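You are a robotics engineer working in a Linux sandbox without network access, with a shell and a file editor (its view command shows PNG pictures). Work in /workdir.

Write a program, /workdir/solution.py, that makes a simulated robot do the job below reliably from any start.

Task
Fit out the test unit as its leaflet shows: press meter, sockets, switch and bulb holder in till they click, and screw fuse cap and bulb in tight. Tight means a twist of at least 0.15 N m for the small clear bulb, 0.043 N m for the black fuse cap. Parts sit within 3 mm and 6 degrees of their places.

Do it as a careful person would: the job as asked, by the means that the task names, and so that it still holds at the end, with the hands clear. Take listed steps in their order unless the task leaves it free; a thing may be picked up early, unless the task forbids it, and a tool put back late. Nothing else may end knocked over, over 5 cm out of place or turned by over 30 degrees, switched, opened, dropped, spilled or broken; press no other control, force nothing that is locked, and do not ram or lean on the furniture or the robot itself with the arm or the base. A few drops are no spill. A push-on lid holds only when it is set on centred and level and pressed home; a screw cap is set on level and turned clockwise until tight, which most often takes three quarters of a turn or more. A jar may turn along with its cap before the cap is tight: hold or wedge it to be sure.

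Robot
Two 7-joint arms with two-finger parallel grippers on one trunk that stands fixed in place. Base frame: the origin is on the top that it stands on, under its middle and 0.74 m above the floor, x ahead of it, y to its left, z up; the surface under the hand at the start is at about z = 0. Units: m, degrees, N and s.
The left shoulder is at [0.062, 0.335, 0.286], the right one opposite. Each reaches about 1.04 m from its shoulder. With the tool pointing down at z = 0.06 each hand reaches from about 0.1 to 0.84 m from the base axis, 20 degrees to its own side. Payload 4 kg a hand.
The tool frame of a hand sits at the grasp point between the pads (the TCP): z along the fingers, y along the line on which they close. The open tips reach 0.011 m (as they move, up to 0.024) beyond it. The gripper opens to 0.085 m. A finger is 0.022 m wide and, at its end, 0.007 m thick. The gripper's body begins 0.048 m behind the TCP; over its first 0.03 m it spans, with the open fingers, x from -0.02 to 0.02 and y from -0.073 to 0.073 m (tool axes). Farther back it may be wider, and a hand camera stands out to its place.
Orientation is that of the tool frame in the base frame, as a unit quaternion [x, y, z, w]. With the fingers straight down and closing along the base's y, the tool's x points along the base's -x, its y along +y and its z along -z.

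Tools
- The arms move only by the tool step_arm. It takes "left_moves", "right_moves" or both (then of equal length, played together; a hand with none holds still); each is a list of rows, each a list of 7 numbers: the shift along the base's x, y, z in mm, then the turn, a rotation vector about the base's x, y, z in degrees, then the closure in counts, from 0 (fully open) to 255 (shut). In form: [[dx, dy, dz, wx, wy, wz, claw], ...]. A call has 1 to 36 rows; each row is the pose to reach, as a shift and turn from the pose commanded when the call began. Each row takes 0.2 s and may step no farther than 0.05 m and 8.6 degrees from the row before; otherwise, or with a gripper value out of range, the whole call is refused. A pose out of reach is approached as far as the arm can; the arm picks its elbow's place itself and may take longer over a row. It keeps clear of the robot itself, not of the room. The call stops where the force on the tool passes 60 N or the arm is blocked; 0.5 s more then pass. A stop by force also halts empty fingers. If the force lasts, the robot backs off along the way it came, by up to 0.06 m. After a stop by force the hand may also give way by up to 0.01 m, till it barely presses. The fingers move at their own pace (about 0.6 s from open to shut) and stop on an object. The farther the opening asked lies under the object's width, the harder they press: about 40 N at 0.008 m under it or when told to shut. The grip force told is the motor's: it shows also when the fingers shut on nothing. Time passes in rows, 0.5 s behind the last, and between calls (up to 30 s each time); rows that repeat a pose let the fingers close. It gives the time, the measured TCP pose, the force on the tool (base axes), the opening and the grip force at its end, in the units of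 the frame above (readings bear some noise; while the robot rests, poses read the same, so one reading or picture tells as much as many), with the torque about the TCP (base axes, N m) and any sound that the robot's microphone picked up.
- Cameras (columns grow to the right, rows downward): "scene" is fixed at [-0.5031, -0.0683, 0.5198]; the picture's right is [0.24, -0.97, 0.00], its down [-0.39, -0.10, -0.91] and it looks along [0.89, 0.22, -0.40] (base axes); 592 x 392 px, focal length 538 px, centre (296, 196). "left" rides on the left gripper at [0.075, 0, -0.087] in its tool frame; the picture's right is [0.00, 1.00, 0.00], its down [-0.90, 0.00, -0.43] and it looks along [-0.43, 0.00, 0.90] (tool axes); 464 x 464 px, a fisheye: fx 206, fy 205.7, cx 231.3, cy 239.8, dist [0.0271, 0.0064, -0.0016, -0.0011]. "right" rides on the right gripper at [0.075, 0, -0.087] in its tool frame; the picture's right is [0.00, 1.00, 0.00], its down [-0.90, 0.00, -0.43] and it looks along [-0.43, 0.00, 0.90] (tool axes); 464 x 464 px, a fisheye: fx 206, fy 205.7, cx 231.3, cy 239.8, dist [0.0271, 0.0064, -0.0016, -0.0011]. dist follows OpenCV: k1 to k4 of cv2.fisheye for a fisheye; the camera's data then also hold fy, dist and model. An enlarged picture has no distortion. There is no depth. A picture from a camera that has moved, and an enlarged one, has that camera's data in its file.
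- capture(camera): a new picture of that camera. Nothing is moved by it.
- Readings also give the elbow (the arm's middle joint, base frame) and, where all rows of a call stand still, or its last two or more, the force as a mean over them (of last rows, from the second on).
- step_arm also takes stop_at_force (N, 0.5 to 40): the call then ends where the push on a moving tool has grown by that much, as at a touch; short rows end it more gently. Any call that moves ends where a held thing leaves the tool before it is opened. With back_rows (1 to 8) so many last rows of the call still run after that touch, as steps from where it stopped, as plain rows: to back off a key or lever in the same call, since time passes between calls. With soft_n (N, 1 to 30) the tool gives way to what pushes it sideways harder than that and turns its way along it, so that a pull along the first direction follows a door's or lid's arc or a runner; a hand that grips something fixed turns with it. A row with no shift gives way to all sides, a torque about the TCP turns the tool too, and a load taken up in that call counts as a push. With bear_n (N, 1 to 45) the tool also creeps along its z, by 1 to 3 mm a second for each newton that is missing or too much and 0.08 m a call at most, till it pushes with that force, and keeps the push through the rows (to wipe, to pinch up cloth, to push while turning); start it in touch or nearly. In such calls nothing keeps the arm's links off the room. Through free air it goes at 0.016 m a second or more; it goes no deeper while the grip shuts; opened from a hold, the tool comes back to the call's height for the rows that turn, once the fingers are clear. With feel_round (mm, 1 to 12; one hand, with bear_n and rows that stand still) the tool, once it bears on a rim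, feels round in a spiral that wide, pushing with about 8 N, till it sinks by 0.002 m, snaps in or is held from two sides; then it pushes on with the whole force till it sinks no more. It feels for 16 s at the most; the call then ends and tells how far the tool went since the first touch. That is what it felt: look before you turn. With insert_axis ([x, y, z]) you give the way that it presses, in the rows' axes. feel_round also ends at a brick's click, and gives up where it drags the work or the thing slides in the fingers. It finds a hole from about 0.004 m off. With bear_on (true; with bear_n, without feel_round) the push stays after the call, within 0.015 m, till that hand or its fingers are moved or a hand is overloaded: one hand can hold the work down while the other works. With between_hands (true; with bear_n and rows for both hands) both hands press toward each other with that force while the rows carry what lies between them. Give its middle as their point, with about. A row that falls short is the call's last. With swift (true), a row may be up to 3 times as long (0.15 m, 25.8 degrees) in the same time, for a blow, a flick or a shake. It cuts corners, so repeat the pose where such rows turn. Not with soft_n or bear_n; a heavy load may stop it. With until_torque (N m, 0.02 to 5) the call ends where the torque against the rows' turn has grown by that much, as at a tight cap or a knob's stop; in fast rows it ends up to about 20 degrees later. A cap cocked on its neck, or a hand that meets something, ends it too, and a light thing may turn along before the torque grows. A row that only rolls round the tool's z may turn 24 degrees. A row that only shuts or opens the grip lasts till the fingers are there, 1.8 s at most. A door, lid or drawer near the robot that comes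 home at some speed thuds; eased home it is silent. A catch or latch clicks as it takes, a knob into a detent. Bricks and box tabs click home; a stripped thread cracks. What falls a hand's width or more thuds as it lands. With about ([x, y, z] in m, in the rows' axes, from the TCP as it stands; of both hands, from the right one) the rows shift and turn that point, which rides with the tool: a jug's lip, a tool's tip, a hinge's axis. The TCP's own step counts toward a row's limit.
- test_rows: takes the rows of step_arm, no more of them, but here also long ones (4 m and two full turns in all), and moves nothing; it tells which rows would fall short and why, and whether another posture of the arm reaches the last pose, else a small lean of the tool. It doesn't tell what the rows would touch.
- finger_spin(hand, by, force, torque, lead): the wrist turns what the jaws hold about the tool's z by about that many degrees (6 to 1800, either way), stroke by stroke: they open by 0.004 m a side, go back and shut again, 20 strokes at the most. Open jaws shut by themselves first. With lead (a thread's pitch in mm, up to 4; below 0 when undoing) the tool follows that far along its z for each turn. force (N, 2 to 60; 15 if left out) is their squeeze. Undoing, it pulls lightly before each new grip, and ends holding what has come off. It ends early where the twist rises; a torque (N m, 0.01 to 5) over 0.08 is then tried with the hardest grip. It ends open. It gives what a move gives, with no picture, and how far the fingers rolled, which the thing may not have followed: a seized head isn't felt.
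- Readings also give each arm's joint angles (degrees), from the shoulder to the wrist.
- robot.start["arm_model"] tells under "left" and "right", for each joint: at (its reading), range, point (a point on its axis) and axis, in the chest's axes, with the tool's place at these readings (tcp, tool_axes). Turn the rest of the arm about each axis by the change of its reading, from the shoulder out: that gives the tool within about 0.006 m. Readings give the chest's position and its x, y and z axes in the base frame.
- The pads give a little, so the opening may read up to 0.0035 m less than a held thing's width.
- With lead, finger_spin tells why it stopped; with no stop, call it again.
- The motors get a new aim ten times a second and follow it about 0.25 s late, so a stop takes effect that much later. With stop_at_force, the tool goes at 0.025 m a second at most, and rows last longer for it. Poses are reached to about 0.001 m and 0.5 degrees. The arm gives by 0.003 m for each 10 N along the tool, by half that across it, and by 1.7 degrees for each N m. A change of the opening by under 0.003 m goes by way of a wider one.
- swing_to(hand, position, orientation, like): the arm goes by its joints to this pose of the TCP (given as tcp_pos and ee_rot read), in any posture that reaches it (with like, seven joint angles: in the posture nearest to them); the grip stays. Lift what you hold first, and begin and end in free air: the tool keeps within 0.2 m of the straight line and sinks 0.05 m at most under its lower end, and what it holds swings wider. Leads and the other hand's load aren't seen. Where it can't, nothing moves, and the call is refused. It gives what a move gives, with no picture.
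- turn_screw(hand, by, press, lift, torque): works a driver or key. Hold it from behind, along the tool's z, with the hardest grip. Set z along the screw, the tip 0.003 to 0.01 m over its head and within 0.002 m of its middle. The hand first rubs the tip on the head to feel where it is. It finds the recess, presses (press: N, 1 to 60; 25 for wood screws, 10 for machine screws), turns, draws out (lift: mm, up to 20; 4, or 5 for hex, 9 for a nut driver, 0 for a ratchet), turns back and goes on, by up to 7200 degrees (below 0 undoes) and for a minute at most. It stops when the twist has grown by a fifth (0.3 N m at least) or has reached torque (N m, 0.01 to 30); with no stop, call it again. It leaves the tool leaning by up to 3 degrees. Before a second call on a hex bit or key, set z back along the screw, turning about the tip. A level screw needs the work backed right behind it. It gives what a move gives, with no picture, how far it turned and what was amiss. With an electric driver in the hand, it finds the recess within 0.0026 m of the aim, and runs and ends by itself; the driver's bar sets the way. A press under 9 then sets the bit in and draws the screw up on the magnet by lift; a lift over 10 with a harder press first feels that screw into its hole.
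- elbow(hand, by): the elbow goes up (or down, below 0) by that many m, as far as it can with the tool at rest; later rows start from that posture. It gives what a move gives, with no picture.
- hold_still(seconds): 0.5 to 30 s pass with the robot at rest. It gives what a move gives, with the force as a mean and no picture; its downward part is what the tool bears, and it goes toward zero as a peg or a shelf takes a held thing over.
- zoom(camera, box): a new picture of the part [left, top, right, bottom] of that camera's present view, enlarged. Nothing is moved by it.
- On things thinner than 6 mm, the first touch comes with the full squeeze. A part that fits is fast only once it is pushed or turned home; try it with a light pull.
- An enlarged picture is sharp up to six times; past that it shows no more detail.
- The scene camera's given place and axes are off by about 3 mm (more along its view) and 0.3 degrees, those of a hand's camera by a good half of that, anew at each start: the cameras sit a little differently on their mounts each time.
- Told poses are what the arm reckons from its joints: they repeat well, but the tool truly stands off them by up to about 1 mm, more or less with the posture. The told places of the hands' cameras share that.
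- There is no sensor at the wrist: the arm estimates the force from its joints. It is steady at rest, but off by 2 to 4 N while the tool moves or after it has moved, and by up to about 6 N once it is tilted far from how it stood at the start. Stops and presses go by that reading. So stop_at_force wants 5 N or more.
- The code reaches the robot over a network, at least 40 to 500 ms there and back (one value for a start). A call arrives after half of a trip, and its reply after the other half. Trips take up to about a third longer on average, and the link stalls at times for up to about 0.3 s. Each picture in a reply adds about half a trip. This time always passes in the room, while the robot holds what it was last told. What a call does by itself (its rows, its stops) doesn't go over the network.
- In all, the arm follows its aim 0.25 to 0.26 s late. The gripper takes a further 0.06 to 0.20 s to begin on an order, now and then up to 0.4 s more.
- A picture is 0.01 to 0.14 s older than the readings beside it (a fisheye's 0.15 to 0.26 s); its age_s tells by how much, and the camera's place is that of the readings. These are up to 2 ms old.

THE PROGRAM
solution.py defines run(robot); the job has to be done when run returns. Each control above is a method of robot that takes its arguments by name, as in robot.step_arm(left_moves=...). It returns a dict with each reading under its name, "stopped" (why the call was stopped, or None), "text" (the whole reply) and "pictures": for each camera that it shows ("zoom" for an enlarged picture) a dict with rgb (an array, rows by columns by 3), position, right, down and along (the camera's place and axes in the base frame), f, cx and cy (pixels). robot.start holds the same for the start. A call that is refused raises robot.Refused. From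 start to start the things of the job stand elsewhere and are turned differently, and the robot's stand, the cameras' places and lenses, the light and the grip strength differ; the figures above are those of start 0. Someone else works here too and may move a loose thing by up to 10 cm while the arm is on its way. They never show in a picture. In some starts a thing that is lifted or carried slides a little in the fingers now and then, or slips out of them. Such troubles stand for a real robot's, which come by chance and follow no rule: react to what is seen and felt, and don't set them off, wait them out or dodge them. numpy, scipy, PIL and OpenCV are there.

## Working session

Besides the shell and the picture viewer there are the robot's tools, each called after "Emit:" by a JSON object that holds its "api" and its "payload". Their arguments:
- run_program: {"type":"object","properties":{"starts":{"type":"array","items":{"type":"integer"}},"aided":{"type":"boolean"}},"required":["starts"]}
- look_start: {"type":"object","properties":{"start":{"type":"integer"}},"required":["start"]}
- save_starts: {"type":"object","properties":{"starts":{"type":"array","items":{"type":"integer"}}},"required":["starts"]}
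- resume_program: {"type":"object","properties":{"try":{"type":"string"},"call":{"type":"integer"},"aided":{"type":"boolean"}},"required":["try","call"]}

Start 0 reads:
time_s: 0.0
left_tcp_pos: [0.4406, 0.4732, 0.2912]
left_ee_rot: [0.0, 1.0, 0.0, 0.001]
left_wrist_force: [0.0, 0.0, 0.0]
left_moment: [0.0, 0.0, 0.0]
left_gripper_width: 0.0852
left_gripper_force: 0.1
left_joint angles: [19.6, 19.2, 55.3, 93.8, -16.3, 75.4, -141.6]
left_elbow: [0.198, 0.2899, 0.6811]
right_tcp_pos: [0.3745, 0.0352, 0.2782]
right_ee_rot: [0.0, 1.0, 0.001, 0.0]
right_wrist_force: [0.0, 0.0, 0.0]
right_moment: [0.0, 0.0, 0.0]
right_gripper_width: 0.0852
right_gripper_force: 0.0
right_joint angles: [49.2, 25.0, 0.3, 79.7, -0.2, 75.3, 131.0]
right_elbow: [0.1799, -0.1989, 0.6669]
chest position: [0.0001, 0.0001, 0.2859]
chest axes: [[1.0, 0.0, 0.0], [0.0, 1.0, 0.0], [0.0, 0.0, 1.0]]
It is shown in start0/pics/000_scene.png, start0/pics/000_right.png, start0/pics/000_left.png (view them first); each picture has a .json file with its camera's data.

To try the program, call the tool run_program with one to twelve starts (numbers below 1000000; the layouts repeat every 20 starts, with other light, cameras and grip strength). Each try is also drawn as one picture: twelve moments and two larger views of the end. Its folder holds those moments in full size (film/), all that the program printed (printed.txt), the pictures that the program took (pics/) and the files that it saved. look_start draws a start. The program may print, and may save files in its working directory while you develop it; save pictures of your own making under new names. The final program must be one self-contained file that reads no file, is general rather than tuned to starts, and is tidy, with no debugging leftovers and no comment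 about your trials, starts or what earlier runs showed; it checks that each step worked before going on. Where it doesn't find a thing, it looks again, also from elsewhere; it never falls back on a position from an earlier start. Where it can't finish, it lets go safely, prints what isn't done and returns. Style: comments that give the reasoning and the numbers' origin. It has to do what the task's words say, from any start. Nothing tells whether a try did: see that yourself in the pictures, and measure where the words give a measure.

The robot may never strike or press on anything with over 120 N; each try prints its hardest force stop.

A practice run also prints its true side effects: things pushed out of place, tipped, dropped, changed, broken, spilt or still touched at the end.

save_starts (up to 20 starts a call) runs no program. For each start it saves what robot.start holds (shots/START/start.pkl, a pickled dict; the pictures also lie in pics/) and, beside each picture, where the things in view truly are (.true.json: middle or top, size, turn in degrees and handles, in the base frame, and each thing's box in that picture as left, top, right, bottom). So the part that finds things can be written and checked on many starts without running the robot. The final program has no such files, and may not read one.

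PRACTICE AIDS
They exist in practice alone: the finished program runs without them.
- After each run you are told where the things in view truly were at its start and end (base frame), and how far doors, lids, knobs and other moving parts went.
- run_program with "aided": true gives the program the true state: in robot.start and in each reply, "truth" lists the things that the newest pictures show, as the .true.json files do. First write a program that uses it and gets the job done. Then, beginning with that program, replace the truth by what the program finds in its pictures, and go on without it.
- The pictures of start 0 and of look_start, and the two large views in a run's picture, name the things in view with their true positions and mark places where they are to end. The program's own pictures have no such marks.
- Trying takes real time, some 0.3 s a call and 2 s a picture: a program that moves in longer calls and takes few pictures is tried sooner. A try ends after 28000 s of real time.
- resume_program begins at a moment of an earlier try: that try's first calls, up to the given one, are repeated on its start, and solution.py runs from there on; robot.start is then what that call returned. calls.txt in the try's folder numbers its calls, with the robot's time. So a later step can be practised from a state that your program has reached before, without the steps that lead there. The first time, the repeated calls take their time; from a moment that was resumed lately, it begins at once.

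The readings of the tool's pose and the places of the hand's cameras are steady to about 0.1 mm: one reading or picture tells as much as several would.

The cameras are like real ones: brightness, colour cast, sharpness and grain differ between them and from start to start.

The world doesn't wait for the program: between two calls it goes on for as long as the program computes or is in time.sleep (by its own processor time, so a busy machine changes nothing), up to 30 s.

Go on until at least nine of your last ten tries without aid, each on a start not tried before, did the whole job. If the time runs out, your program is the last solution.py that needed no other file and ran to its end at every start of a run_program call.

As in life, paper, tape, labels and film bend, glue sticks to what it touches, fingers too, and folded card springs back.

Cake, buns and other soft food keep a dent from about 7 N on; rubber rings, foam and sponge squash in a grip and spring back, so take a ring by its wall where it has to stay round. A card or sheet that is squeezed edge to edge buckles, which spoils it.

```bash
cd /workdir; ls -laR . | head -50; cat start0/pics/*.json; nproc; python3 -c "import cv2, scipy, numpy; print(cv2.__version__, scipy.__version__, numpy.__version__)"
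```

```text
.:
total 16
drwxr-xr-x  4 agent agent 4096 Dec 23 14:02 .
drwxr-xr-x 22 root  root  4096 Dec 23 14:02 ..
drwxr-xr-x  2 agent agent 4096 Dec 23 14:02 pics
drwxr-xr-x  3 agent agent 4096 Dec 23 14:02 start0

./pics:
total 8
drwxr-xr-x 2 agent agent 4096 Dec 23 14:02 .
drwxr-xr-x 4 agent agent 4096 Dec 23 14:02 ..

./start0:
total 12
drwxr-xr-x 3 agent agent 4096 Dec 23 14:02 .
drwxr-xr-x 4 agent agent 4096 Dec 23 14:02 ..
drwxr-xr-x 2 agent agent 4096 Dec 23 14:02 pics

./start0/pics:
total 928
drwxr-xr-x 2 agent agent   4096 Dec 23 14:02 .
drwxr-xr-x 3 agent agent   4096 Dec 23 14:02 ..
-rw-r--r-- 1 agent agent    273 Jan  1  1970 000_left.json
-rw-r--r-- 1 agent agent 327652 Jan  1  1970 000_left.png
-rw-r--r-- 1 agent agent    269 Jan  1  1970 000_right.json
-rw-r--r-- 1 agent agent 278817 Jan  1  1970 000_right.png
-rw-r--r-- 1 agent agent    200 Jan  1  1970 000_scene.json
-rw-r--r-- 1 agent agent 316660 Jan  1  1970 000_scene.png
{"position": [0.3654, 0.4728, 0.3786], "right": [0.0018, 1.0, 0.0002], "down": [0.9021, -0.0018, 0.4315], "along": [0.4315, -0.0006, -0.9021], "f": 206.0, "cx": 231.3, "cy": 239.8, "fy": 205.7, "dist": [0.0271, 0.0064, -0.0016, -0.0011], "model": "fisheye", "age_s": 0.237}{"position": [0.2996, 0.0362, 0.3651], "right": [0.0017, 1.0, 0.0008], "down": [0.9026, -0.002, 0.4305], "along": [0.4305, -0.0, -0.9026], "f": 206.0, "cx": 231.3, "cy": 239.8, "fy": 205.7, "dist": [0.0271, 0.0064, -0.0016, -0.0011], "model": "fisheye", "age_s": 0.259}{"position": [-0.5031, -0.0683, 0.5198], "right": [0.2382, -0.9712, 0.0], "down": [-0.3932, -0.0964, -0.9144], "along": [0.8881, 0.2178, -0.4048], "f": 538.5, "cx": 296.0, "cy": 196.0, "age_s": 0.062}2
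4.12.0 1.16.1 2.3.5
```

View /workdir/start0/pics/000_scene.png

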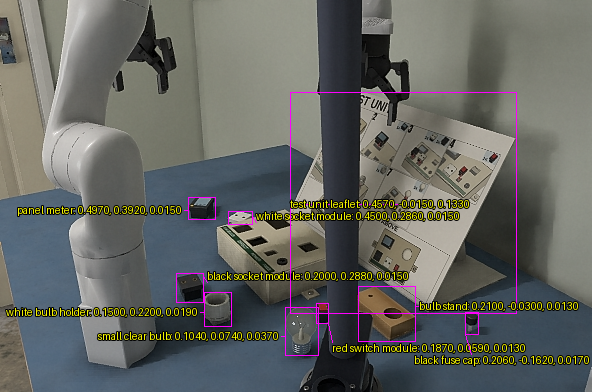

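View /workdir/start0/pics/000_right.png

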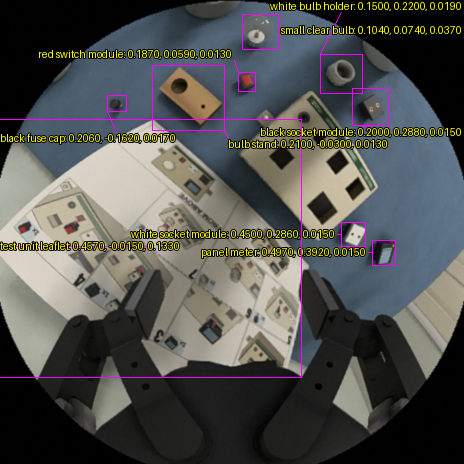

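View /workdir/start0/pics/000_left.png

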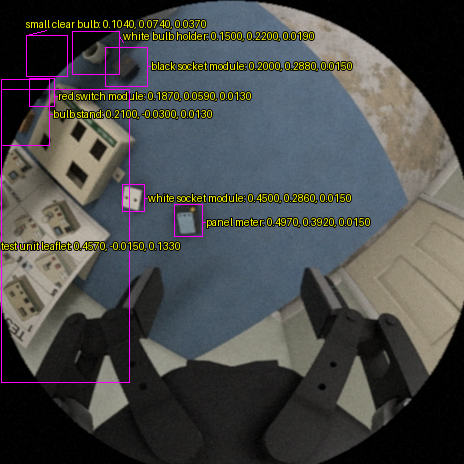

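Emit:
{"api": "save_starts", "payload": {"starts": [0,1,2,3,4,5,6,7,8,9,10,11,12,13,14,15,16,17,18,19]}}

```text
shots/0: start.pkl, pics/000_scene.true.json, pics/000_right.true.json, pics/000_left.true.json
shots/1: start.pkl, pics/000_scene.true.json, pics/000_right.true.json, pics/000_left.true.json
shots/2: start.pkl, pics/000_scene.true.json, pics/000_right.true.json, pics/000_left.true.json
shots/3: start.pkl, pics/000_scene.true.json, pics/000_right.true.json, pics/000_left.true.json
shots/4: start.pkl, pics/000_scene.true.json, pics/000_right.true.json, pics/000_left.true.json
shots/5: start.pkl, pics/000_scene.true.json, pics/000_right.true.json, pics/000_left.true.json
shots/6: start.pkl, pics/000_scene.true.json, pics/000_right.true.json, pics/000_left.true.json
shots/7: start.pkl, pics/000_scene.true.json, pics/000_right.true.json, pics/000_left.true.json
shots/8: start.pkl, pics/000_scene.true.json, pics/000_right.true.json, pics/000_left.true.json
shots/9: start.pkl, pics/000_scene.true.json, pics/000_right.true.json, pics/000_left.true.json
shots/10: start.pkl, pics/000_scene.true.json, pics/000_right.true.json, pics/000_left.true.json
shots/11: start.pkl, pics/000_scene.true.json, pics/000_right.true.json, pics/000_left.true.json
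shots/12: start.pkl, pics/000_scene.true.json, pics/000_right.true.json, pics/000_left.true.json
shots/13: start.pkl, pics/000_scene.true.json, pics/000_right.true.json, pics/000_left.true.json
shots/14: start.pkl, pics/000_scene.true.json, pics/000_right.true.json, pics/000_left.true.json
shots/15: start.pkl, pics/000_scene.true.json, pics/000_right.true.json, pics/000_left.true.json
shots/16: start.pkl, pics/000_scene.true.json, pics/000_right.true.json, pics/000_left.true.json
shots/17: start.pkl, pics/000_scene.true.json, pics/000_right.true.json, pics/000_left.true.json
shots/18: start.pkl, pics/000_scene.true.json, pics/000_right.true.json, pics/000_left.true.json
shots/19: start.pkl, pics/000_scene.true.json, pics/000_right.true.json, pics/000_left.true.json
```

```bash
cd /workdir; ls shots/0 shots/0/pics; cat shots/0/pics/000_scene.true.json; echo; cat shots/0/pics/000_right.true.json; python3 -c "
import pickle
d=pickle.load(open('shots/0/start.pkl','rb'))
for k,v in d.items():
    if k!='pictures': print(k,':',v)
for k,v in d['pictures'].items():
    print(k,{a:(b if a!='rgb' else b.shape) for a,b in v.items()})
"
```

```text
shots/0:
pics
start.pkl

shots/0/pics:
000_left.json
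000_left.png
000_left.true.json
000_right.json
000_right.png
000_right.true.json
000_scene.json
000_scene.png
000_scene.true.json
{"time_s": 0.0, "things": [{"name": "panel meter", "centre": [0.497, 0.392, 0.015], "size": [0.055, 0.043, 0.029], "yaw": -175.0, "tilt": 0, "foot_top_z": [0.0, 0.029], "box": [188, 197, 215, 219]}, {"name": "black socket module", "centre": [0.2, 0.288, 0.015], "size": [0.035, 0.039, 0.029], "yaw": -51.0, "tilt": 0, "foot_top_z": [0.0, 0.029], "box": [176, 273, 203, 302]}, {"name": "white socket module", "centre": [0.45, 0.286, 0.015], "size": [0.035, 0.039, 0.029], "yaw": -108.0, "tilt": 0, "foot_top_z": [0.0, 0.029], "box": [228, 211, 252, 224]}, {"name": "red switch module", "centre": [0.187, 0.059, 0.013], "size": [0.019, 0.025, 0.026], "yaw": 111.0, "tilt": 0, "foot_top_z": [0.0, 0.026], "box": [316, 303, 328, 323]}, {"name": "black fuse cap", "centre": [0.206, -0.162, 0.017], "size": [0.016, 0.016, 0.033], "yaw": -82.0, "tilt": 0, "foot_top_z": [0.0, 0.033], "box": [465, 312, 478, 334]}, {"name": "white bulb holder", "centre": [0.15, 0.22, 0.019], "size": [0.042, 0.042, 0.038], "yaw": -45.0, "tilt": 0, "foot_top_z": [0.0, 0.038], "box": [204, 292, 231, 326]}, {"name": "small clear bulb", "centre": [0.104, 0.074, 0.037], "size": [0.045, 0.045, 0.074], "yaw": 65.0, "tilt": 0, "foot_top_z": [0.0, 0.074], "box": [285, 307, 318, 355]}, {"name": "test unit leaflet", "centre": [0.457, -0.015, 0.133], "size": [0.42, 0.193, 0.265], "yaw": -134.0, "tilt": 0, "foot_top_z": [0.0, 0.265], "box": [290, 92, 516, 313]}, {"name": "bulb stand", "centre": [0.21, -0.03, 0.013], "size": [0.096, 0.048, 0.026], "yaw": -135.0, "tilt": 0, "foot_top_z": [0.0, 0.026], "box": [358, 286, 415, 341]}]}
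{"time_s": 0.0, "things": [{"name": "panel meter", "centre": [0.497, 0.392, 0.015], "size": [0.055, 0.043, 0.029], "yaw": -175.0, "tilt": 0, "foot_top_z": [0.0, 0.029], "box": [372, 240, 395, 265]}, {"name": "black socket module", "centre": [0.2, 0.288, 0.015], "size": [0.035, 0.039, 0.029], "yaw": -51.0, "tilt": 0, "foot_top_z": [0.0, 0.029], "box": [352, 88, 388, 125]}, {"name": "white socket module", "centre": [0.45, 0.286, 0.015], "size": [0.035, 0.039, 0.029], "yaw": -108.0, "tilt": 0, "foot_top_z": [0.0, 0.029], "box": [341, 222, 365, 246]}, {"name": "red switch module", "centre": [0.187, 0.059, 0.013], "size": [0.019, 0.025, 0.026], "yaw": 111.0, "tilt": 0, "foot_top_z": [0.0, 0.026], "box": [238, 72, 255, 91]}, {"name": "black fuse cap", "centre": [0.206, -0.162, 0.017], "size": [0.016, 0.016, 0.033], "yaw": -82.0, "tilt": 0, "foot_top_z": [0.0, 0.033], "box": [107, 95, 126, 111]}, {"name": "white bulb holder", "centre": [0.15, 0.22, 0.019], "size": [0.042, 0.042, 0.038], "yaw": -45.0, "tilt": 0, "foot_top_z": [0.0, 0.038], "box": [320, 54, 362, 93]}, {"name": "small clear bulb", "centre": [0.104, 0.074, 0.037], "size": [0.045, 0.045, 0.074], "yaw": 65.0, "tilt": 0, "foot_top_z": [0.0, 0.074], "box": [242, 14, 278, 49]}, {"name": "test unit leaflet", "centre": [0.457, -0.015, 0.133], "size": [0.42, 0.193, 0.265], "yaw": -134.0, "tilt": 0, "foot_top_z": [0.0, 0.265], "box": [-3, 119, 301, 377]}, {"name": "bulb stand", "centre": [0.21, -0.03, 0.013], "size": [0.096, 0.048, 0.026], "yaw": -135.0, "tilt": 0, "foot_top_z": [0.0, 0.026], "box": [152, 65, 224, 130]}]}stopped : None
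text : time_s: 0.0
left_tcp_pos: [0.4406, 0.4732, 0.2912]
left_ee_rot: [0.0, 1.0, 0.0, 0.001]
left_wrist_force: [0.0, 0.0, 0.0]
left_moment: [0.0, 0.0, 0.0]
left_gripper_width: 0.0852
left_gripper_force: 0.1
left_joint angles: [19.6, 19.2, 55.3, 93.8, -16.3, 75.4, -141.6]
left_elbow: [0.198, 0.2899, 0.6811]
right_tcp_pos: [0.3745, 0.0352, 0.2782]
right_ee_rot: [0.0, 1.0, 0.001, 0.0]
right_wrist_force: [0.0, 0.0, 0.0]
right_moment: [0.0, 0.0, 0.0]
right_gripper_width: 0.0852
right_gripper_force: 0.0
right_joint angles: [49.2, 25.0, 0.3, 79.7, -0.2, 75.3, 131.0]
right_elbow: [0.1799, -0.1989, 0.6669]
chest position: [0.0001, 0.0001, 0.2859]
chest axes: [[1.0, 0.0, 0.0], [0.0, 1.0, 0.0], [0.0, 0.0, 1.0]]
time_s : 0.0
left_tcp_pos : [0.4406, 0.4732, 0.2912]
left_ee_rot : [0.0, 1.0, 0.0, 0.001]
left_wrist_force : [0.0, 0.0, 0.0]
left_moment : [0.0, 0.0, 0.0]
left_gripper_width : 0.0852
left_gripper_force : 0.1
left_joint angles : [19.6, 19.2, 55.3, 93.8, -16.3, 75.4, -141.6]
left_elbow : [0.198, 0.2899, 0.6811]
right_tcp_pos : [0.3745, 0.0352, 0.2782]
right_ee_rot : [0.0, 1.0, 0.001, 0.0]
right_wrist_force : [0.0, 0.0, 0.0]
right_moment : [0.0, 0.0, 0.0]
right_gripper_width : 0.0852
right_gripper_force : 0.0
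right_joint angles : [49.2, 25.0, 0.3, 79.7, -0.2, 75.3, 131.0]
right_elbow : [0.1799, -0.1989, 0.6669]
chest position : [0.0001, 0.0001, 0.2859]
chest axes : [[1.0, 0.0, 0.0], [0.0, 1.0, 0.0], [0.0, 0.0, 1.0]]
arm_model : {'left': {'at': [19.58, 19.21, 55.3, 93.85, -16.26, 75.43, -141.61], 'range': [[-175.0, 175.0], [-126.0, 126.0], [-175.0, 175.0], [2.0, 145.0], [-175.0, 175.0], [-117.0, 117.0], [-175.0, 175.0]], 'point': [[0.06, 0.33, -0.1283], [0.0618, 0.3351, 0.0], [0.1292, 0.3179, 0.1987], [0.1978, 0.2896, 0.3956], [0.3596, 0.4097, 0.3417], [0.4401, 0.4732, 0.3152], [0.4405, 0.4731, 0.1478]], 'axis': [[0.0, 0.0, -1.0], [0.335, 0.9422, 0.0], [0.3101, -0.1103, 0.9443], [-0.5407, 0.7965, 0.2705], [0.7594, 0.6005, -0.2503], [-0.6204, 0.7843, -0.0005], [0.0014, 0.0004, -1.0]], 'slides': [False, False, False, False, False, False, False], 'tcp': [0.4407, 0.4732, 0.0057], 'tool_axes': [[-1.0, 0.0008, -0.0014], [0.0008, 1.0, 0.0004], [0.0014, 0.0004, -1.0]]}, 'right': {'at': [49.24, 24.95, 0.28, 79.72, -0.16, 75.28, 131.01], 'range': [[-175.0, 175.0], [-126.0, 126.0], [-175.0, 175.0], [2.0, 145.0], [-175.0, 175.0], [-117.0, 117.0], [-175.0, 175.0]], 'point': [[0.06, -0.33, -0.1283], [0.0641, -0.3335, 0.0], [0.1268, -0.2704, 0.1908], [0.18, -0.199, 0.3815], [0.3076, -0.0428, 0.3287], [0.3747, 0.0347, 0.3018], [0.3746, 0.0349, 0.1344]], 'axis': [[0.0, 0.0, 1.0], [-0.7575, 0.6528, 0.0], [-0.2754, -0.3196, -0.9066], [-0.7546, 0.6562, -0.002], [-0.6351, -0.7297, 0.2534], [-0.7542, 0.6567, 0.0006], [-0.0001, -0.001, 1.0]], 'slides': [False, False, False, False, False, False, False], 'tcp': [0.3746, 0.0351, -0.0077], 'tool_axes': [[-1.0, 0.0007, -0.0001], [0.0007, 1.0, 0.001], [0.0001, 0.001, -1.0]]}}
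scene {'position': array([-0.5031, -0.0683,  0.5198]), 'right': array([ 0.2382, -0.9712,  0.    ]), 'down': array([-0.3932, -0.0964, -0.9144]), 'along': array([ 0.8881,  0.2178, -0.4048]), 'f': 538.5, 'cx': 296.0, 'cy': 196.0, 'age_s': 0.062, 'rgb': (392, 592, 3)}
right {'position': array([0.2996, 0.0362, 0.3651]), 'right': array([1.7e-03, 1.0e+00, 8.0e-04]), 'down': array([ 0.9026, -0.002 ,  0.4305]), 'along': array([ 0.4305, -0.    , -0.9026]), 'f': 206.0, 'cx': 231.3, 'cy': 239.8, 'fy': 205.7, 'dist': array([ 0.0271,  0.0064, -0.0016, -0.0011]), 'model': 'fisheye', 'age_s': 0.259, 'rgb': (464, 464, 3)}
left {'position': array([0.3654, 0.4728, 0.3786]), 'right': array([1.8e-03, 1.0e+00, 2.0e-04]), 'down': array([ 0.9021, -0.0018,  0.4315]), 'along': array([ 4.315e-01, -6.000e-04, -9.021e-01]), 'f': 206.0, 'cx': 231.3, 'cy': 239.8, 'fy': 205.7, 'dist': array([ 0.0271,  0.0064, -0.0016, -0.0011]), 'model': 'fisheye', 'age_s': 0.237, 'rgb': (464, 464, 3)}
```

```bash
cd /workdir; mkdir -p dev view; cat > dev/lst.py <<'E'
import json,pickle,numpy as np,cv2
for s in range(20):
    T={}
    for c in ('scene','right','left'):
        for t in json.load(open(f'shots/{s}/pics/000_{c}.true.json'))['things']:
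            T.setdefault(t['name'],t).setdefault('cams',[]).append(c[0])
    d=pickle.load(open(f'shots/{s}/start.pkl','rb'))
    print('== start',s,d['left_tcp_pos'],d['right_tcp_pos'],d['left_ee_rot'],d['right_ee_rot'],d['pictures']['scene']['position'],d['chest position'])
    for n,t in T.items(): print('   ',f'{n:22s}',t['centre'],t['size'],t['yaw'],t['tilt'],t['foot_top_z'],''.join(t['cams']),[k for k in t if k not in('name','centre','size','yaw','tilt','foot_top_z','cams','box')])
for c in ('scene','right','left'):
  for k in range(0,20,10):
    ims=[]
    for s in range(k,k+10):
        im=cv2.imread(f'shots/{s}/pics/000_{c}.png'); cv2.putText(im,str(s),(5,25),0,0.8,(0,255,255),2); ims.append(im)
    ims+= [ims[0]*0]*2
    n=3 if c=='scene' else 4
    cv2.imwrite(f'view/all_{c}_{k}.png',np.vstack([np.hstack(ims[i:i+n]) for i in range(0,12,n)]))
E
python3 dev/lst.py
```

```text
== start 0 [0.4406, 0.4732, 0.2912] [0.3745, 0.0352, 0.2782] [0.0, 1.0, 0.0, 0.001] [0.0, 1.0, 0.001, 0.0] [-0.5031 -0.0683  0.5198] [0.0001, 0.0001, 0.2859]
    panel meter            [0.497, 0.392, 0.015] [0.055, 0.043, 0.029] -175.0 0 [0.0, 0.029] srl []
    black socket module    [0.2, 0.288, 0.015] [0.035, 0.039, 0.029] -51.0 0 [0.0, 0.029] srl []
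    white socket module    [0.45, 0.286, 0.015] [0.035, 0.039, 0.029] -108.0 0 [0.0, 0.029] srl []
    red switch module      [0.187, 0.059, 0.013] [0.019, 0.025, 0.026] 111.0 0 [0.0, 0.026] srl []
    black fuse cap         [0.206, -0.162, 0.017] [0.016, 0.016, 0.033] -82.0 0 [0.0, 0.033] srl []
    white bulb holder      [0.15, 0.22, 0.019] [0.042, 0.042, 0.038] -45.0 0 [0.0, 0.038] srl []
    small clear bulb       [0.104, 0.074, 0.037] [0.045, 0.045, 0.074] 65.0 0 [0.0, 0.074] srl []
    test unit leaflet      [0.457, -0.015, 0.133] [0.42, 0.193, 0.265] -134.0 0 [0.0, 0.265] srl []
    bulb stand             [0.21, -0.03, 0.013] [0.096, 0.048, 0.026] -135.0 0 [0.0, 0.026] srl []
== start 1 [0.3689, 0.2735, 0.3373] [0.4416, -0.1279, 0.3057] [0.001, 1.0, 0.0, 0.0] [0.0, 1.0, 0.0, 0.0] [0.5834 0.7403 0.4936] [-0.0001, 0.0001, 0.2858]
    panel meter            [0.418, 0.176, 0.015] [0.055, 0.043, 0.029] -50.0 0 [0.0, 0.029] srl []
    black socket module    [0.187, 0.228, 0.015] [0.035, 0.039, 0.029] -9.0 0 [0.0, 0.029] srl []
    white socket module    [0.368, 0.24, 0.015] [0.035, 0.039, 0.029] -18.0 0 [0.0, 0.029] srl []
    red switch module      [0.153, -0.06, 0.013] [0.019, 0.025, 0.026] 171.0 0 [0.0, 0.026] srl []
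    black fuse cap         [0.339, -0.02, 0.017] [0.016, 0.016, 0.033] -57.0 0 [0.0, 0.033] srl []
    white bulb holder      [0.113, 0.007, 0.019] [0.042, 0.042, 0.038] -10.0 0 [0.0, 0.038] srl []
    small clear bulb       [0.221, -0.162, 0.037] [0.045, 0.045, 0.074] -170.0 0 [0.0, 0.074] srl []
    test unit leaflet      [0.471, -0.114, 0.133] [0.42, 0.193, 0.265] -135.0 0 [0.0, 0.265] srl []
    bulb stand             [0.175, -0.136, 0.013] [0.096, 0.048, 0.026] -135.0 0 [0.0, 0.026] srl []
== start 2 [0.4176, 0.4774, 0.2928] [0.3758, -0.0234, 0.3284] [0.0, 1.0, 0.0, 0.0] [0.001, 1.0, 0.0, 0.0] [0.1123 0.9536 0.4545] [0.0001, -0.0002, 0.2859]
    panel meter            [0.364, 0.392, 0.015] [0.055, 0.043, 0.029] 126.0 0 [0.0, 0.029] srl []
    black socket module    [0.477, 0.311, 0.015] [0.035, 0.039, 0.029] -85.0 0 [0.0, 0.029] srl []
    white socket module    [0.192, 0.144, 0.015] [0.035, 0.039, 0.029] 174.0 0 [0.0, 0.029] srl []
    red switch module      [0.351, 0.039, 0.013] [0.019, 0.025, 0.026] -52.0 0 [0.0, 0.026] srl []
    black fuse cap         [0.366, -0.08, 0.017] [0.016, 0.016, 0.033] 45.0 0 [0.0, 0.033] srl []
    white bulb holder      [0.169, 0.079, 0.019] [0.042, 0.042, 0.038] -174.0 0 [0.0, 0.038] srl []
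    small clear bulb       [0.293, 0.0, 0.037] [0.045, 0.045, 0.074] -173.0 0 [0.0, 0.074] srl []
    bulb stand             [0.42, -0.023, 0.013] [0.096, 0.048, 0.026] -90.0 0 [0.0, 0.026] srl []
    test unit leaflet      [0.614, 0.202, 0.133] [0.42, 0.193, 0.265] -90.0 0 [0.0, 0.265] srl []
== start 3 [0.3903, 0.4904, 0.3381] [0.3744, 0.0351, 0.3626] [0.001, 1.0, 0.0, 0.0] [0.0, 1.0, 0.001, 0.0] [0.3167 1.0955 0.5217] [0.0, 0.0, 0.2858]
    panel meter            [0.424, 0.505, 0.015] [0.055, 0.043, 0.029] -103.0 0 [0.0, 0.029] srl []
    black socket module    [0.511, 0.266, 0.015] [0.035, 0.039, 0.029] 56.0 0 [0.0, 0.029] srl []
    white socket module    [0.599, 0.332, 0.015] [0.035, 0.039, 0.029] -113.0 0 [0.0, 0.029] srl []
    red switch module      [0.077, 0.07, 0.013] [0.019, 0.025, 0.026] 110.0 0 [0.0, 0.026] srl []
    black fuse cap         [0.272, 0.031, 0.017] [0.016, 0.016, 0.033] 95.0 0 [0.0, 0.033] srl []
    white bulb holder      [0.097, 0.202, 0.019] [0.042, 0.042, 0.038] -85.0 0 [0.0, 0.038] srl []
    small clear bulb       [0.125, 0.125, 0.037] [0.045, 0.045, 0.074] -70.0 0 [0.0, 0.074] srl []
    test unit leaflet      [0.506, 0.016, 0.133] [0.42, 0.193, 0.265] -134.0 0 [0.0, 0.265] srl []
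    bulb stand             [0.21, -0.03, 0.013] [0.096, 0.048, 0.026] -135.0 0 [0.0, 0.026] srl []
== start 4 [0.4463, 0.3115, 0.2702] [0.3678, -0.0787, 0.3562] [0.0, 1.0, 0.001, 0.001] [0.0, 1.0, 0.0, 0.0] [-0.608   0.0362  0.3743] [0.0, 0.0001, 0.2858]
    panel meter            [0.263, 0.221, 0.015] [0.055, 0.043, 0.029] 125.0 0 [0.0, 0.029] srl []
    black socket module    [0.379, 0.346, 0.015] [0.035, 0.039, 0.029] 56.0 0 [0.0, 0.029] srl []
    white socket module    [0.383, 0.186, 0.015] [0.035, 0.039, 0.029] -157.0 0 [0.0, 0.029] srl []
    red switch module      [0.036, -0.157, 0.013] [0.019, 0.025, 0.026] 96.0 0 [0.0, 0.026] srl []
    black fuse cap         [0.149, -0.082, 0.017] [0.016, 0.016, 0.033] 125.0 0 [0.0, 0.033] srl []
    white bulb holder      [0.228, -0.126, 0.019] [0.042, 0.042, 0.038] -103.0 0 [0.0, 0.038] srl []
    small clear bulb       [0.324, -0.061, 0.037] [0.045, 0.045, 0.074] 12.0 0 [0.0, 0.074] srl []
    test unit leaflet      [0.435, -0.15, 0.133] [0.42, 0.193, 0.265] -135.0 0 [0.0, 0.265] srl []
    bulb stand             [0.139, -0.172, 0.013] [0.096, 0.048, 0.026] -135.0 0 [0.0, 0.026] srl []
== start 5 [0.4894, 0.5243, 0.2609] [0.3757, -0.0012, 0.3498] [0.0, 1.0, 0.0, 0.0] [0.0, 1.0, 0.0, -0.001] [ 0.172  -0.7953  0.3535] [0.0001, -0.0001, 0.2858]
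    panel meter            [0.409, 0.279, 0.015] [0.055, 0.043, 0.029] -118.0 0 [0.0, 0.029] srl []
    black socket module    [0.272, 0.326, 0.015] [0.035, 0.039, 0.029] -109.0 0 [0.0, 0.029] srl []
    white socket module    [0.237, 0.26, 0.015] [0.035, 0.039, 0.029] -103.0 0 [0.0, 0.029] srl []
    red switch module      [0.456, 0.089, 0.013] [0.019, 0.025, 0.026] 140.0 0 [0.0, 0.026] srl []
    black fuse cap         [0.24, 0.077, 0.017] [0.016, 0.016, 0.033] -46.0 0 [0.0, 0.033] srl []
    white bulb holder      [0.464, -0.261, 0.019] [0.042, 0.042, 0.038] -134.0 0 [0.0, 0.038] srl []
    small clear bulb       [0.406, -0.046, 0.019] [0.045, 0.045, 0.074] -99.0 78 [-0.02, 0.057] srl []
    test unit leaflet      [0.597, 0.053, 0.133] [0.42, 0.193, 0.265] -86.0 0 [0.0, 0.265] srl []
    bulb stand             [0.42, -0.123, 0.013] [0.096, 0.048, 0.026] -90.0 0 [0.0, 0.026] srl []
== start 6 [0.4908, 0.3739, 0.2932] [0.3757, -0.0096, 0.3084] [0.0, 1.0, 0.0, 0.0] [0.0, 1.0, 0.0, 0.0] [0.796  1.2234 0.4657] [0.0, -0.0, 0.2858]
    panel meter            [0.394, 0.014, 0.015] [0.055, 0.043, 0.029] -118.0 0 [0.0, 0.029] srl []
    black socket module    [0.497, 0.28, 0.015] [0.035, 0.039, 0.029] 60.0 0 [0.0, 0.029] srl []
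    white socket module    [0.565, 0.197, 0.015] [0.035, 0.039, 0.029] -138.0 0 [0.0, 0.029] srl []
    red switch module      [0.287, 0.212, 0.013] [0.019, 0.025, 0.026] 90.0 0 [0.0, 0.026] srl []
    black fuse cap         [0.151, -0.046, 0.017] [0.016, 0.016, 0.033] -62.0 0 [0.0, 0.033] srl []
    white bulb holder      [0.154, 0.077, 0.019] [0.042, 0.042, 0.038] -132.0 0 [0.0, 0.038] srl []
    small clear bulb       [0.216, 0.218, 0.037] [0.045, 0.045, 0.074] 44.0 0 [0.0, 0.074] srl []
    test unit leaflet      [0.508, -0.075, 0.133] [0.42, 0.193, 0.265] -136.0 0 [0.0, 0.265] srl []
    bulb stand             [0.21, -0.101, 0.013] [0.096, 0.048, 0.026] -135.0 0 [0.0, 0.026] srl []
== start 7 [0.3915, 0.5549, 0.3182] [0.3724, 0.0553, 0.2782] [0.0, 1.0, 0.0, -0.001] [0.001, 1.0, 0.0, 0.0] [0.348  1.0466 0.4818] [-0.0002, -0.0001, 0.2858]
    panel meter            [0.365, 0.388, 0.015] [0.055, 0.043, 0.029] 100.0 0 [0.0, 0.029] srl []
    black socket module    [0.251, 0.253, 0.015] [0.035, 0.039, 0.029] -27.0 0 [0.0, 0.029] srl []
    white socket module    [0.529, 0.404, 0.015] [0.035, 0.039, 0.029] 172.0 0 [0.0, 0.029] srl []
    red switch module      [0.082, -0.027, 0.013] [0.019, 0.025, 0.026] -166.0 0 [0.0, 0.026] srl []
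    black fuse cap         [0.157, 0.069, 0.017] [0.016, 0.016, 0.033] 138.0 0 [0.0, 0.033] srl []
    white bulb holder      [0.217, 0.024, 0.019] [0.042, 0.042, 0.038] 161.0 0 [0.0, 0.038] srl []
    small clear bulb       [0.11, 0.135, 0.037] [0.045, 0.045, 0.074] -137.0 0 [0.0, 0.074] srl []
    test unit leaflet      [0.466, 0.003, 0.133] [0.42, 0.193, 0.265] -140.0 0 [0.0, 0.265] srl []
    bulb stand             [0.175, -0.066, 0.013] [0.096, 0.048, 0.026] -135.0 0 [0.0, 0.026] srl []
== start 8 [0.4811, 0.5342, 0.27] [0.3756, 0.0203, 0.2988] [0.0, 1.0, 0.0, 0.0] [0.0, 1.0, -0.001, 0.0] [-0.0195  1.022   0.5392] [0.0, 0.0, 0.2857]
    panel meter            [0.381, 0.441, 0.015] [0.055, 0.043, 0.029] 171.0 0 [0.0, 0.029] srl []
    black socket module    [0.266, 0.276, 0.015] [0.035, 0.039, 0.029] -2.0 0 [0.0, 0.029] srl []
    white socket module    [0.171, 0.242, 0.015] [0.035, 0.039, 0.029] -57.0 0 [0.0, 0.029] srl []
    red switch module      [0.525, -0.087, 0.013] [0.019, 0.025, 0.026] 80.0 0 [0.0, 0.026] srl []
    black fuse cap         [0.354, -0.003, 0.017] [0.016, 0.016, 0.033] 111.0 0 [0.0, 0.033] srl []
    white bulb holder      [0.209, 0.022, 0.019] [0.042, 0.042, 0.038] 5.0 0 [0.0, 0.038] srl []
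    small clear bulb       [0.321, 0.071, 0.037] [0.045, 0.045, 0.074] 163.0 0 [0.0, 0.074] srl []
    bulb stand             [0.42, -0.023, 0.013] [0.096, 0.048, 0.026] -90.0 0 [0.0, 0.026] srl []
    test unit leaflet      [0.573, 0.209, 0.133] [0.42, 0.193, 0.265] -92.0 0 [0.0, 0.265] srl []
== start 9 [0.4187, 0.347, 0.3189] [0.3727, -0.0529, 0.2941] [0.0, 1.0, 0.0, 0.0] [0.0, 1.0, 0.0, 0.0] [0.3034 1.0018 0.3444] [-0.0001, -0.0, 0.2858]
    panel meter            [0.405, 0.268, 0.015] [0.055, 0.043, 0.029] 73.0 0 [0.0, 0.029] srl []
    black socket module    [0.534, 0.318, 0.015] [0.035, 0.039, 0.029] -111.0 0 [0.0, 0.029] srl []
    white socket module    [0.49, 0.213, 0.015] [0.035, 0.039, 0.029] -173.0 0 [0.0, 0.029] srl []
    red switch module      [0.249, 0.281, 0.013] [0.019, 0.025, 0.026] 136.0 0 [0.0, 0.026] srl []
    black fuse cap         [0.126, 0.062, 0.017] [0.016, 0.016, 0.033] -94.0 0 [0.0, 0.033] srl []
    white bulb holder      [0.159, 0.011, 0.019] [0.042, 0.042, 0.038] -137.0 0 [0.0, 0.038] srl []
    small clear bulb       [0.158, -0.202, 0.037] [0.045, 0.045, 0.074] 120.0 0 [0.0, 0.074] srl []
    test unit leaflet      [0.474, -0.09, 0.133] [0.42, 0.193, 0.265] -131.0 0 [0.0, 0.265] srl []
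    bulb stand             [0.21, -0.101, 0.013] [0.096, 0.048, 0.026] -135.0 0 [0.0, 0.026] srl []
== start 10 [0.426, 0.4591, 0.3118] [0.375, 0.0236, 0.2952] [-0.002, 1.0, -0.002, 0.0] [0.0, 1.0, 0.0, -0.001] [0.5693 1.0071 0.4218] [-0.0, -0.0, 0.2858]
    panel meter            [0.46, 0.362, 0.015] [0.055, 0.043, 0.029] -4.0 0 [0.0, 0.029] srl []
    black socket module    [0.568, 0.254, 0.015] [0.035, 0.039, 0.029] -72.0 0 [0.0, 0.029] srl []
    white socket module    [0.295, 0.345, 0.015] [0.035, 0.039, 0.029] -179.0 0 [0.0, 0.029] srl []
    red switch module      [0.146, -0.193, 0.013] [0.019, 0.025, 0.026] 84.0 0 [0.0, 0.026] srl []
    black fuse cap         [0.223, 0.26, 0.017] [0.016, 0.016, 0.033] -103.0 0 [0.0, 0.033] srl []
    white bulb holder      [0.275, -0.035, 0.019] [0.042, 0.042, 0.038] 178.0 0 [0.0, 0.038] srl []
    small clear bulb       [0.147, 0.239, 0.037] [0.045, 0.045, 0.074] 47.0 0 [0.0, 0.074] srl []
    test unit leaflet      [0.434, -0.084, 0.133] [0.42, 0.193, 0.265] -136.0 0 [0.0, 0.265] srl []
    bulb stand             [0.139, -0.101, 0.013] [0.096, 0.048, 0.026] -135.0 0 [0.0, 0.026] srl []
== start 11 [0.368, 0.2766, 0.3368] [0.4507, -0.0903, 0.2675] [-0.001, 1.0, 0.0, 0.0] [0.0, 1.0, 0.0, 0.0] [-0.0189  0.0326  1.0013] [0.0002, -0.0001, 0.286]
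    panel meter            [0.212, 0.201, 0.015] [0.055, 0.043, 0.029] -43.0 0 [0.0, 0.029] srl []
    black socket module    [0.374, 0.264, 0.015] [0.035, 0.039, 0.029] -90.0 0 [0.0, 0.029] srl []
    white socket module    [0.458, 0.247, 0.015] [0.035, 0.039, 0.029] -161.0 0 [0.0, 0.029] srl []
    red switch module      [0.373, -0.24, 0.013] [0.019, 0.025, 0.026] -139.0 0 [0.0, 0.026] srl []
    black fuse cap         [0.399, -0.195, 0.017] [0.016, 0.016, 0.033] 170.0 0 [0.0, 0.033] srl []
    white bulb holder      [0.184, 0.051, 0.019] [0.042, 0.042, 0.038] 39.0 0 [0.0, 0.038] srl []
    small clear bulb       [0.24, -0.072, 0.037] [0.045, 0.045, 0.074] 37.0 0 [0.0, 0.074] srl []
    bulb stand             [0.42, -0.123, 0.013] [0.096, 0.048, 0.026] -90.0 0 [0.0, 0.026] srl []
    test unit leaflet      [0.614, 0.102, 0.133] [0.42, 0.193, 0.265] -90.0 0 [0.0, 0.265] srl []
== start 12 [0.4408, 0.4504, 0.3426] [0.3747, -0.0341, 0.2885] [0.0, 1.0, 0.0, 0.002] [0.0, 1.0, 0.0, 0.0] [-0.5901 -0.1052  0.4559] [0.0001, -0.0001, 0.2859]
    panel meter            [0.544, 0.302, 0.015] [0.055, 0.043, 0.029] 107.0 0 [0.0, 0.029] srl []
    black socket module    [0.275, 0.307, 0.015] [0.035, 0.039, 0.029] 96.0 0 [0.0, 0.029] srl []
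    white socket module    [0.326, 0.367, 0.015] [0.035, 0.039, 0.029] -166.0 0 [0.0, 0.029] srl []
    red switch module      [0.142, 0.204, 0.013] [0.019, 0.025, 0.026] -16.0 0 [0.0, 0.026] srl []
    black fuse cap         [0.108, -0.203, 0.017] [0.016, 0.016, 0.033] 50.0 0 [0.0, 0.033] srl []
    white bulb holder      [0.211, 0.181, 0.019] [0.042, 0.042, 0.038] -58.0 0 [0.0, 0.038] srl []
    small clear bulb       [0.135, -0.01, 0.037] [0.045, 0.045, 0.074] 147.0 0 [0.0, 0.074] srl []
    test unit leaflet      [0.474, -0.097, 0.133] [0.42, 0.193, 0.265] -136.0 0 [0.0, 0.265] srl []
    bulb stand             [0.21, -0.101, 0.013] [0.096, 0.048, 0.026] -135.0 0 [0.0, 0.026] srl []
== start 13 [0.4676, 0.4236, 0.3599] [0.3756, 0.0186, 0.3393] [-0.001, 1.0, 0.0, 0.0] [-0.001, 1.0, 0.0, 0.0] [-0.4683  0.214   0.5077] [0.0, 0.0001, 0.2858]
    panel meter            [0.249, 0.239, 0.015] [0.055, 0.043, 0.029] -23.0 0 [0.0, 0.029] srl []
    black socket module    [0.72, 0.259, 0.015] [0.035, 0.039, 0.029] 151.0 0 [0.0, 0.029] srl []
    white socket module    [0.487, 0.303, 0.015] [0.035, 0.039, 0.029] 100.0 0 [0.0, 0.029] srl []
    red switch module      [0.18, 0.093, 0.013] [0.019, 0.025, 0.026] 35.0 0 [0.0, 0.026] srl []
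    black fuse cap         [0.226, 0.049, 0.017] [0.016, 0.016, 0.033] -119.0 0 [0.0, 0.033] srl []
    white bulb holder      [0.165, 0.163, 0.019] [0.042, 0.042, 0.038] -117.0 0 [0.0, 0.038] srl []
    small clear bulb       [0.344, -0.012, 0.037] [0.045, 0.045, 0.074] 168.0 0 [0.0, 0.074] srl []
    test unit leaflet      [0.537, -0.03, 0.133] [0.42, 0.193, 0.265] -134.0 0 [0.0, 0.265] srl []
    bulb stand             [0.245, -0.066, 0.013] [0.096, 0.048, 0.026] -135.0 0 [0.0, 0.026] srl []
== start 14 [0.4771, 0.2597, 0.3095] [0.4438, -0.12, 0.2778] [0.001, 1.0, 0.001, 0.001] [0.0, 1.0, 0.0, 0.0] [0.683  1.1046 0.4626] [0.0001, -0.0001, 0.2859]
    panel meter            [0.117, 0.076, 0.015] [0.055, 0.043, 0.029] 164.0 0 [0.0, 0.029] srl []
    black socket module    [0.415, 0.126, 0.015] [0.035, 0.039, 0.029] -85.0 0 [0.0, 0.029] srl []
    white socket module    [0.314, -0.079, 0.015] [0.035, 0.039, 0.029] 160.0 0 [0.0, 0.029] srl []
    red switch module      [0.064, -0.052, 0.013] [0.019, 0.025, 0.026] -167.0 0 [0.0, 0.026] srl []
    black fuse cap         [0.244, 0.216, 0.017] [0.016, 0.016, 0.033] 153.0 0 [0.0, 0.033] srl []
    small clear bulb       [0.13, -0.071, 0.037] [0.045, 0.045, 0.074] 148.0 0 [0.0, 0.074] srl []
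    test unit leaflet      [0.435, -0.15, 0.133] [0.42, 0.193, 0.265] -135.0 0 [0.0, 0.265] srl []
    bulb stand             [0.139, -0.172, 0.013] [0.096, 0.048, 0.026] -135.0 0 [0.0, 0.026] srl []
== start 15 [0.4202, 0.1874, 0.32] [0.4256, -0.1743, 0.3509] [0.0, 1.0, 0.002, 0.003] [-0.002, 1.0, 0.001, 0.0] [-0.5625  0.0103  0.3714] [-0.0002, -0.0001, 0.2858]
    panel meter            [0.539, 0.172, 0.015] [0.055, 0.043, 0.029] 26.0 0 [0.0, 0.029] srl []
    black socket module    [0.26, 0.303, 0.015] [0.035, 0.039, 0.029] 12.0 0 [0.0, 0.029] srl []
    white socket module    [0.317, -0.056, 0.015] [0.035, 0.039, 0.029] 74.0 0 [0.0, 0.029] srl []
    red switch module      [0.186, -0.295, 0.013] [0.019, 0.025, 0.026] 11.0 0 [0.0, 0.026] srl []
    black fuse cap         [0.243, -0.091, 0.017] [0.016, 0.016, 0.033] 147.0 0 [0.0, 0.033] srl []
    white bulb holder      [0.122, 0.082, 0.019] [0.042, 0.042, 0.038] -45.0 0 [0.0, 0.038] srl []
    small clear bulb       [0.078, -0.106, 0.037] [0.045, 0.045, 0.074] 99.0 0 [0.0, 0.074] srl []
    test unit leaflet      [0.465, -0.106, 0.133] [0.42, 0.193, 0.265] -136.0 0 [0.0, 0.265] srl []
    bulb stand             [0.175, -0.136, 0.013] [0.096, 0.048, 0.026] -135.0 0 [0.0, 0.026] srl []
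== start 16 [0.4802, 0.4604, 0.3296] [0.3756, -0.0211, 0.26] [0.0, 1.0, 0.0, 0.0] [0.0, 1.0, 0.0, 0.0] [0.2498 1.0254 0.4683] [0.0001, 0.0001, 0.2859]
    panel meter            [0.491, 0.274, 0.015] [0.055, 0.043, 0.029] -150.0 0 [0.0, 0.029] srl []
    black socket module    [0.59, 0.336, 0.015] [0.035, 0.039, 0.029] -33.0 0 [0.0, 0.029] srl []
    white socket module    [0.278, 0.243, 0.015] [0.035, 0.039, 0.029] 64.0 0 [0.0, 0.029] srl []
    red switch module      [0.11, 0.165, 0.013] [0.019, 0.025, 0.026] 152.0 0 [0.0, 0.026] srl []
    black fuse cap         [0.085, -0.069, 0.017] [0.016, 0.016, 0.033] -69.0 0 [0.0, 0.033] srl []
    white bulb holder      [0.216, 0.193, 0.019] [0.042, 0.042, 0.038] -13.0 0 [0.0, 0.038] srl []
    small clear bulb       [0.157, -0.002, 0.037] [0.045, 0.045, 0.074] 40.0 0 [0.0, 0.074] srl []
    test unit leaflet      [0.562, -0.007, 0.133] [0.42, 0.193, 0.265] -132.0 0 [0.0, 0.265] srl []
    bulb stand             [0.21, -0.101, 0.013] [0.096, 0.048, 0.026] -135.0 0 [0.0, 0.026] srl []
== start 17 [0.4682, 0.2765, 0.2867] [0.4291, -0.1652, 0.2874] [0.001, 1.0, 0.001, 0.002] [0.0, 1.0, 0.0, 0.0] [0.5118 0.8594 0.4776] [0.0001, 0.0002, 0.2859]
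    panel meter            [0.286, -0.107, 0.015] [0.055, 0.043, 0.029] 51.0 0 [0.0, 0.029] srl []
    black socket module    [0.416, 0.201, 0.015] [0.035, 0.039, 0.029] 80.0 0 [0.0, 0.029] srl []
    white socket module    [0.353, 0.318, 0.015] [0.035, 0.039, 0.029] 60.0 0 [0.0, 0.029] srl []
    red switch module      [0.408, 0.058, 0.013] [0.019, 0.025, 0.026] -136.0 0 [0.0, 0.026] srl []
    black fuse cap         [0.108, 0.047, 0.017] [0.016, 0.016, 0.033] -9.0 0 [0.0, 0.033] srl []
    white bulb holder      [0.282, 0.203, 0.019] [0.042, 0.042, 0.038] -41.0 0 [0.0, 0.038] srl []
    small clear bulb       [0.187, -0.206, 0.037] [0.045, 0.045, 0.074] -139.0 0 [0.0, 0.074] srl []
    test unit leaflet      [0.435, -0.15, 0.133] [0.42, 0.193, 0.265] -135.0 0 [0.0, 0.265] srl []
    bulb stand             [0.139, -0.172, 0.013] [0.096, 0.048, 0.026] -135.0 0 [0.0, 0.026] srl []
== start 18 [0.3935, 0.4515, 0.3065] [0.376, 0.0123, 0.3178] [0.0, 1.0, 0.0, 0.001] [0.0, 1.0, 0.0, 0.001] [0.6205 1.2727 0.647 ] [-0.0001, 0.0001, 0.2858]
    panel meter            [0.476, 0.443, 0.015] [0.055, 0.043, 0.029] 113.0 0 [0.0, 0.029] srl []
    black socket module    [0.407, 0.363, 0.015] [0.035, 0.039, 0.029] -140.0 0 [0.0, 0.029] srl []
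    white socket module    [0.301, 0.322, 0.015] [0.035, 0.039, 0.029] -51.0 0 [0.0, 0.029] srl []
    red switch module      [0.045, 0.097, 0.013] [0.019, 0.025, 0.026] -98.0 0 [0.0, 0.026] srl []
    black fuse cap         [0.202, 0.227, 0.017] [0.016, 0.016, 0.033] 85.0 0 [0.0, 0.033] srl []
    white bulb holder      [0.109, 0.126, 0.019] [0.042, 0.042, 0.038] -172.0 0 [0.0, 0.038] srl []
    small clear bulb       [0.379, 0.079, 0.037] [0.045, 0.045, 0.074] -30.0 0 [0.0, 0.074] srl []
    test unit leaflet      [0.501, 0.003, 0.133] [0.42, 0.193, 0.265] -135.0 0 [0.0, 0.265] srl []
    bulb stand             [0.21, -0.03, 0.013] [0.096, 0.048, 0.026] -135.0 0 [0.0, 0.026] srl []
== start 19 [0.357, 0.1167, 0.3671] [0.4113, -0.2061, 0.2924] [0.001, 1.0, 0.0, 0.0] [0.0, 1.0, 0.001, 0.001] [-0.5188 -0.1917  0.4763] [0.0, -0.0001, 0.2859]
    panel meter            [0.156, 0.147, 0.015] [0.055, 0.043, 0.029] 116.0 0 [0.0, 0.029] srl []
    black socket module    [0.227, 0.289, 0.015] [0.035, 0.039, 0.029] 148.0 0 [0.0, 0.029] srl []
    white socket module    [0.474, 0.289, 0.015] [0.035, 0.039, 0.029] 62.0 0 [0.0, 0.029] srl []
    red switch module      [0.095, -0.029, 0.013] [0.019, 0.025, 0.026] -63.0 0 [0.0, 0.026] srl []
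    black fuse cap         [0.128, -0.243, 0.017] [0.016, 0.016, 0.033] 128.0 0 [0.0, 0.033] srl []
    white bulb holder      [0.275, -0.083, 0.019] [0.042, 0.042, 0.038] 113.0 0 [0.0, 0.038] srl []
    small clear bulb       [0.246, -0.283, 0.037] [0.045, 0.045, 0.074] -83.0 0 [0.0, 0.074] srl []
    test unit leaflet      [0.455, -0.121, 0.133] [0.42, 0.193, 0.265] -136.0 0 [0.0, 0.265] srl []
    bulb stand             [0.175, -0.136, 0.013] [0.096, 0.048, 0.026] -135.0 0 [0.0, 0.026] srl []
```

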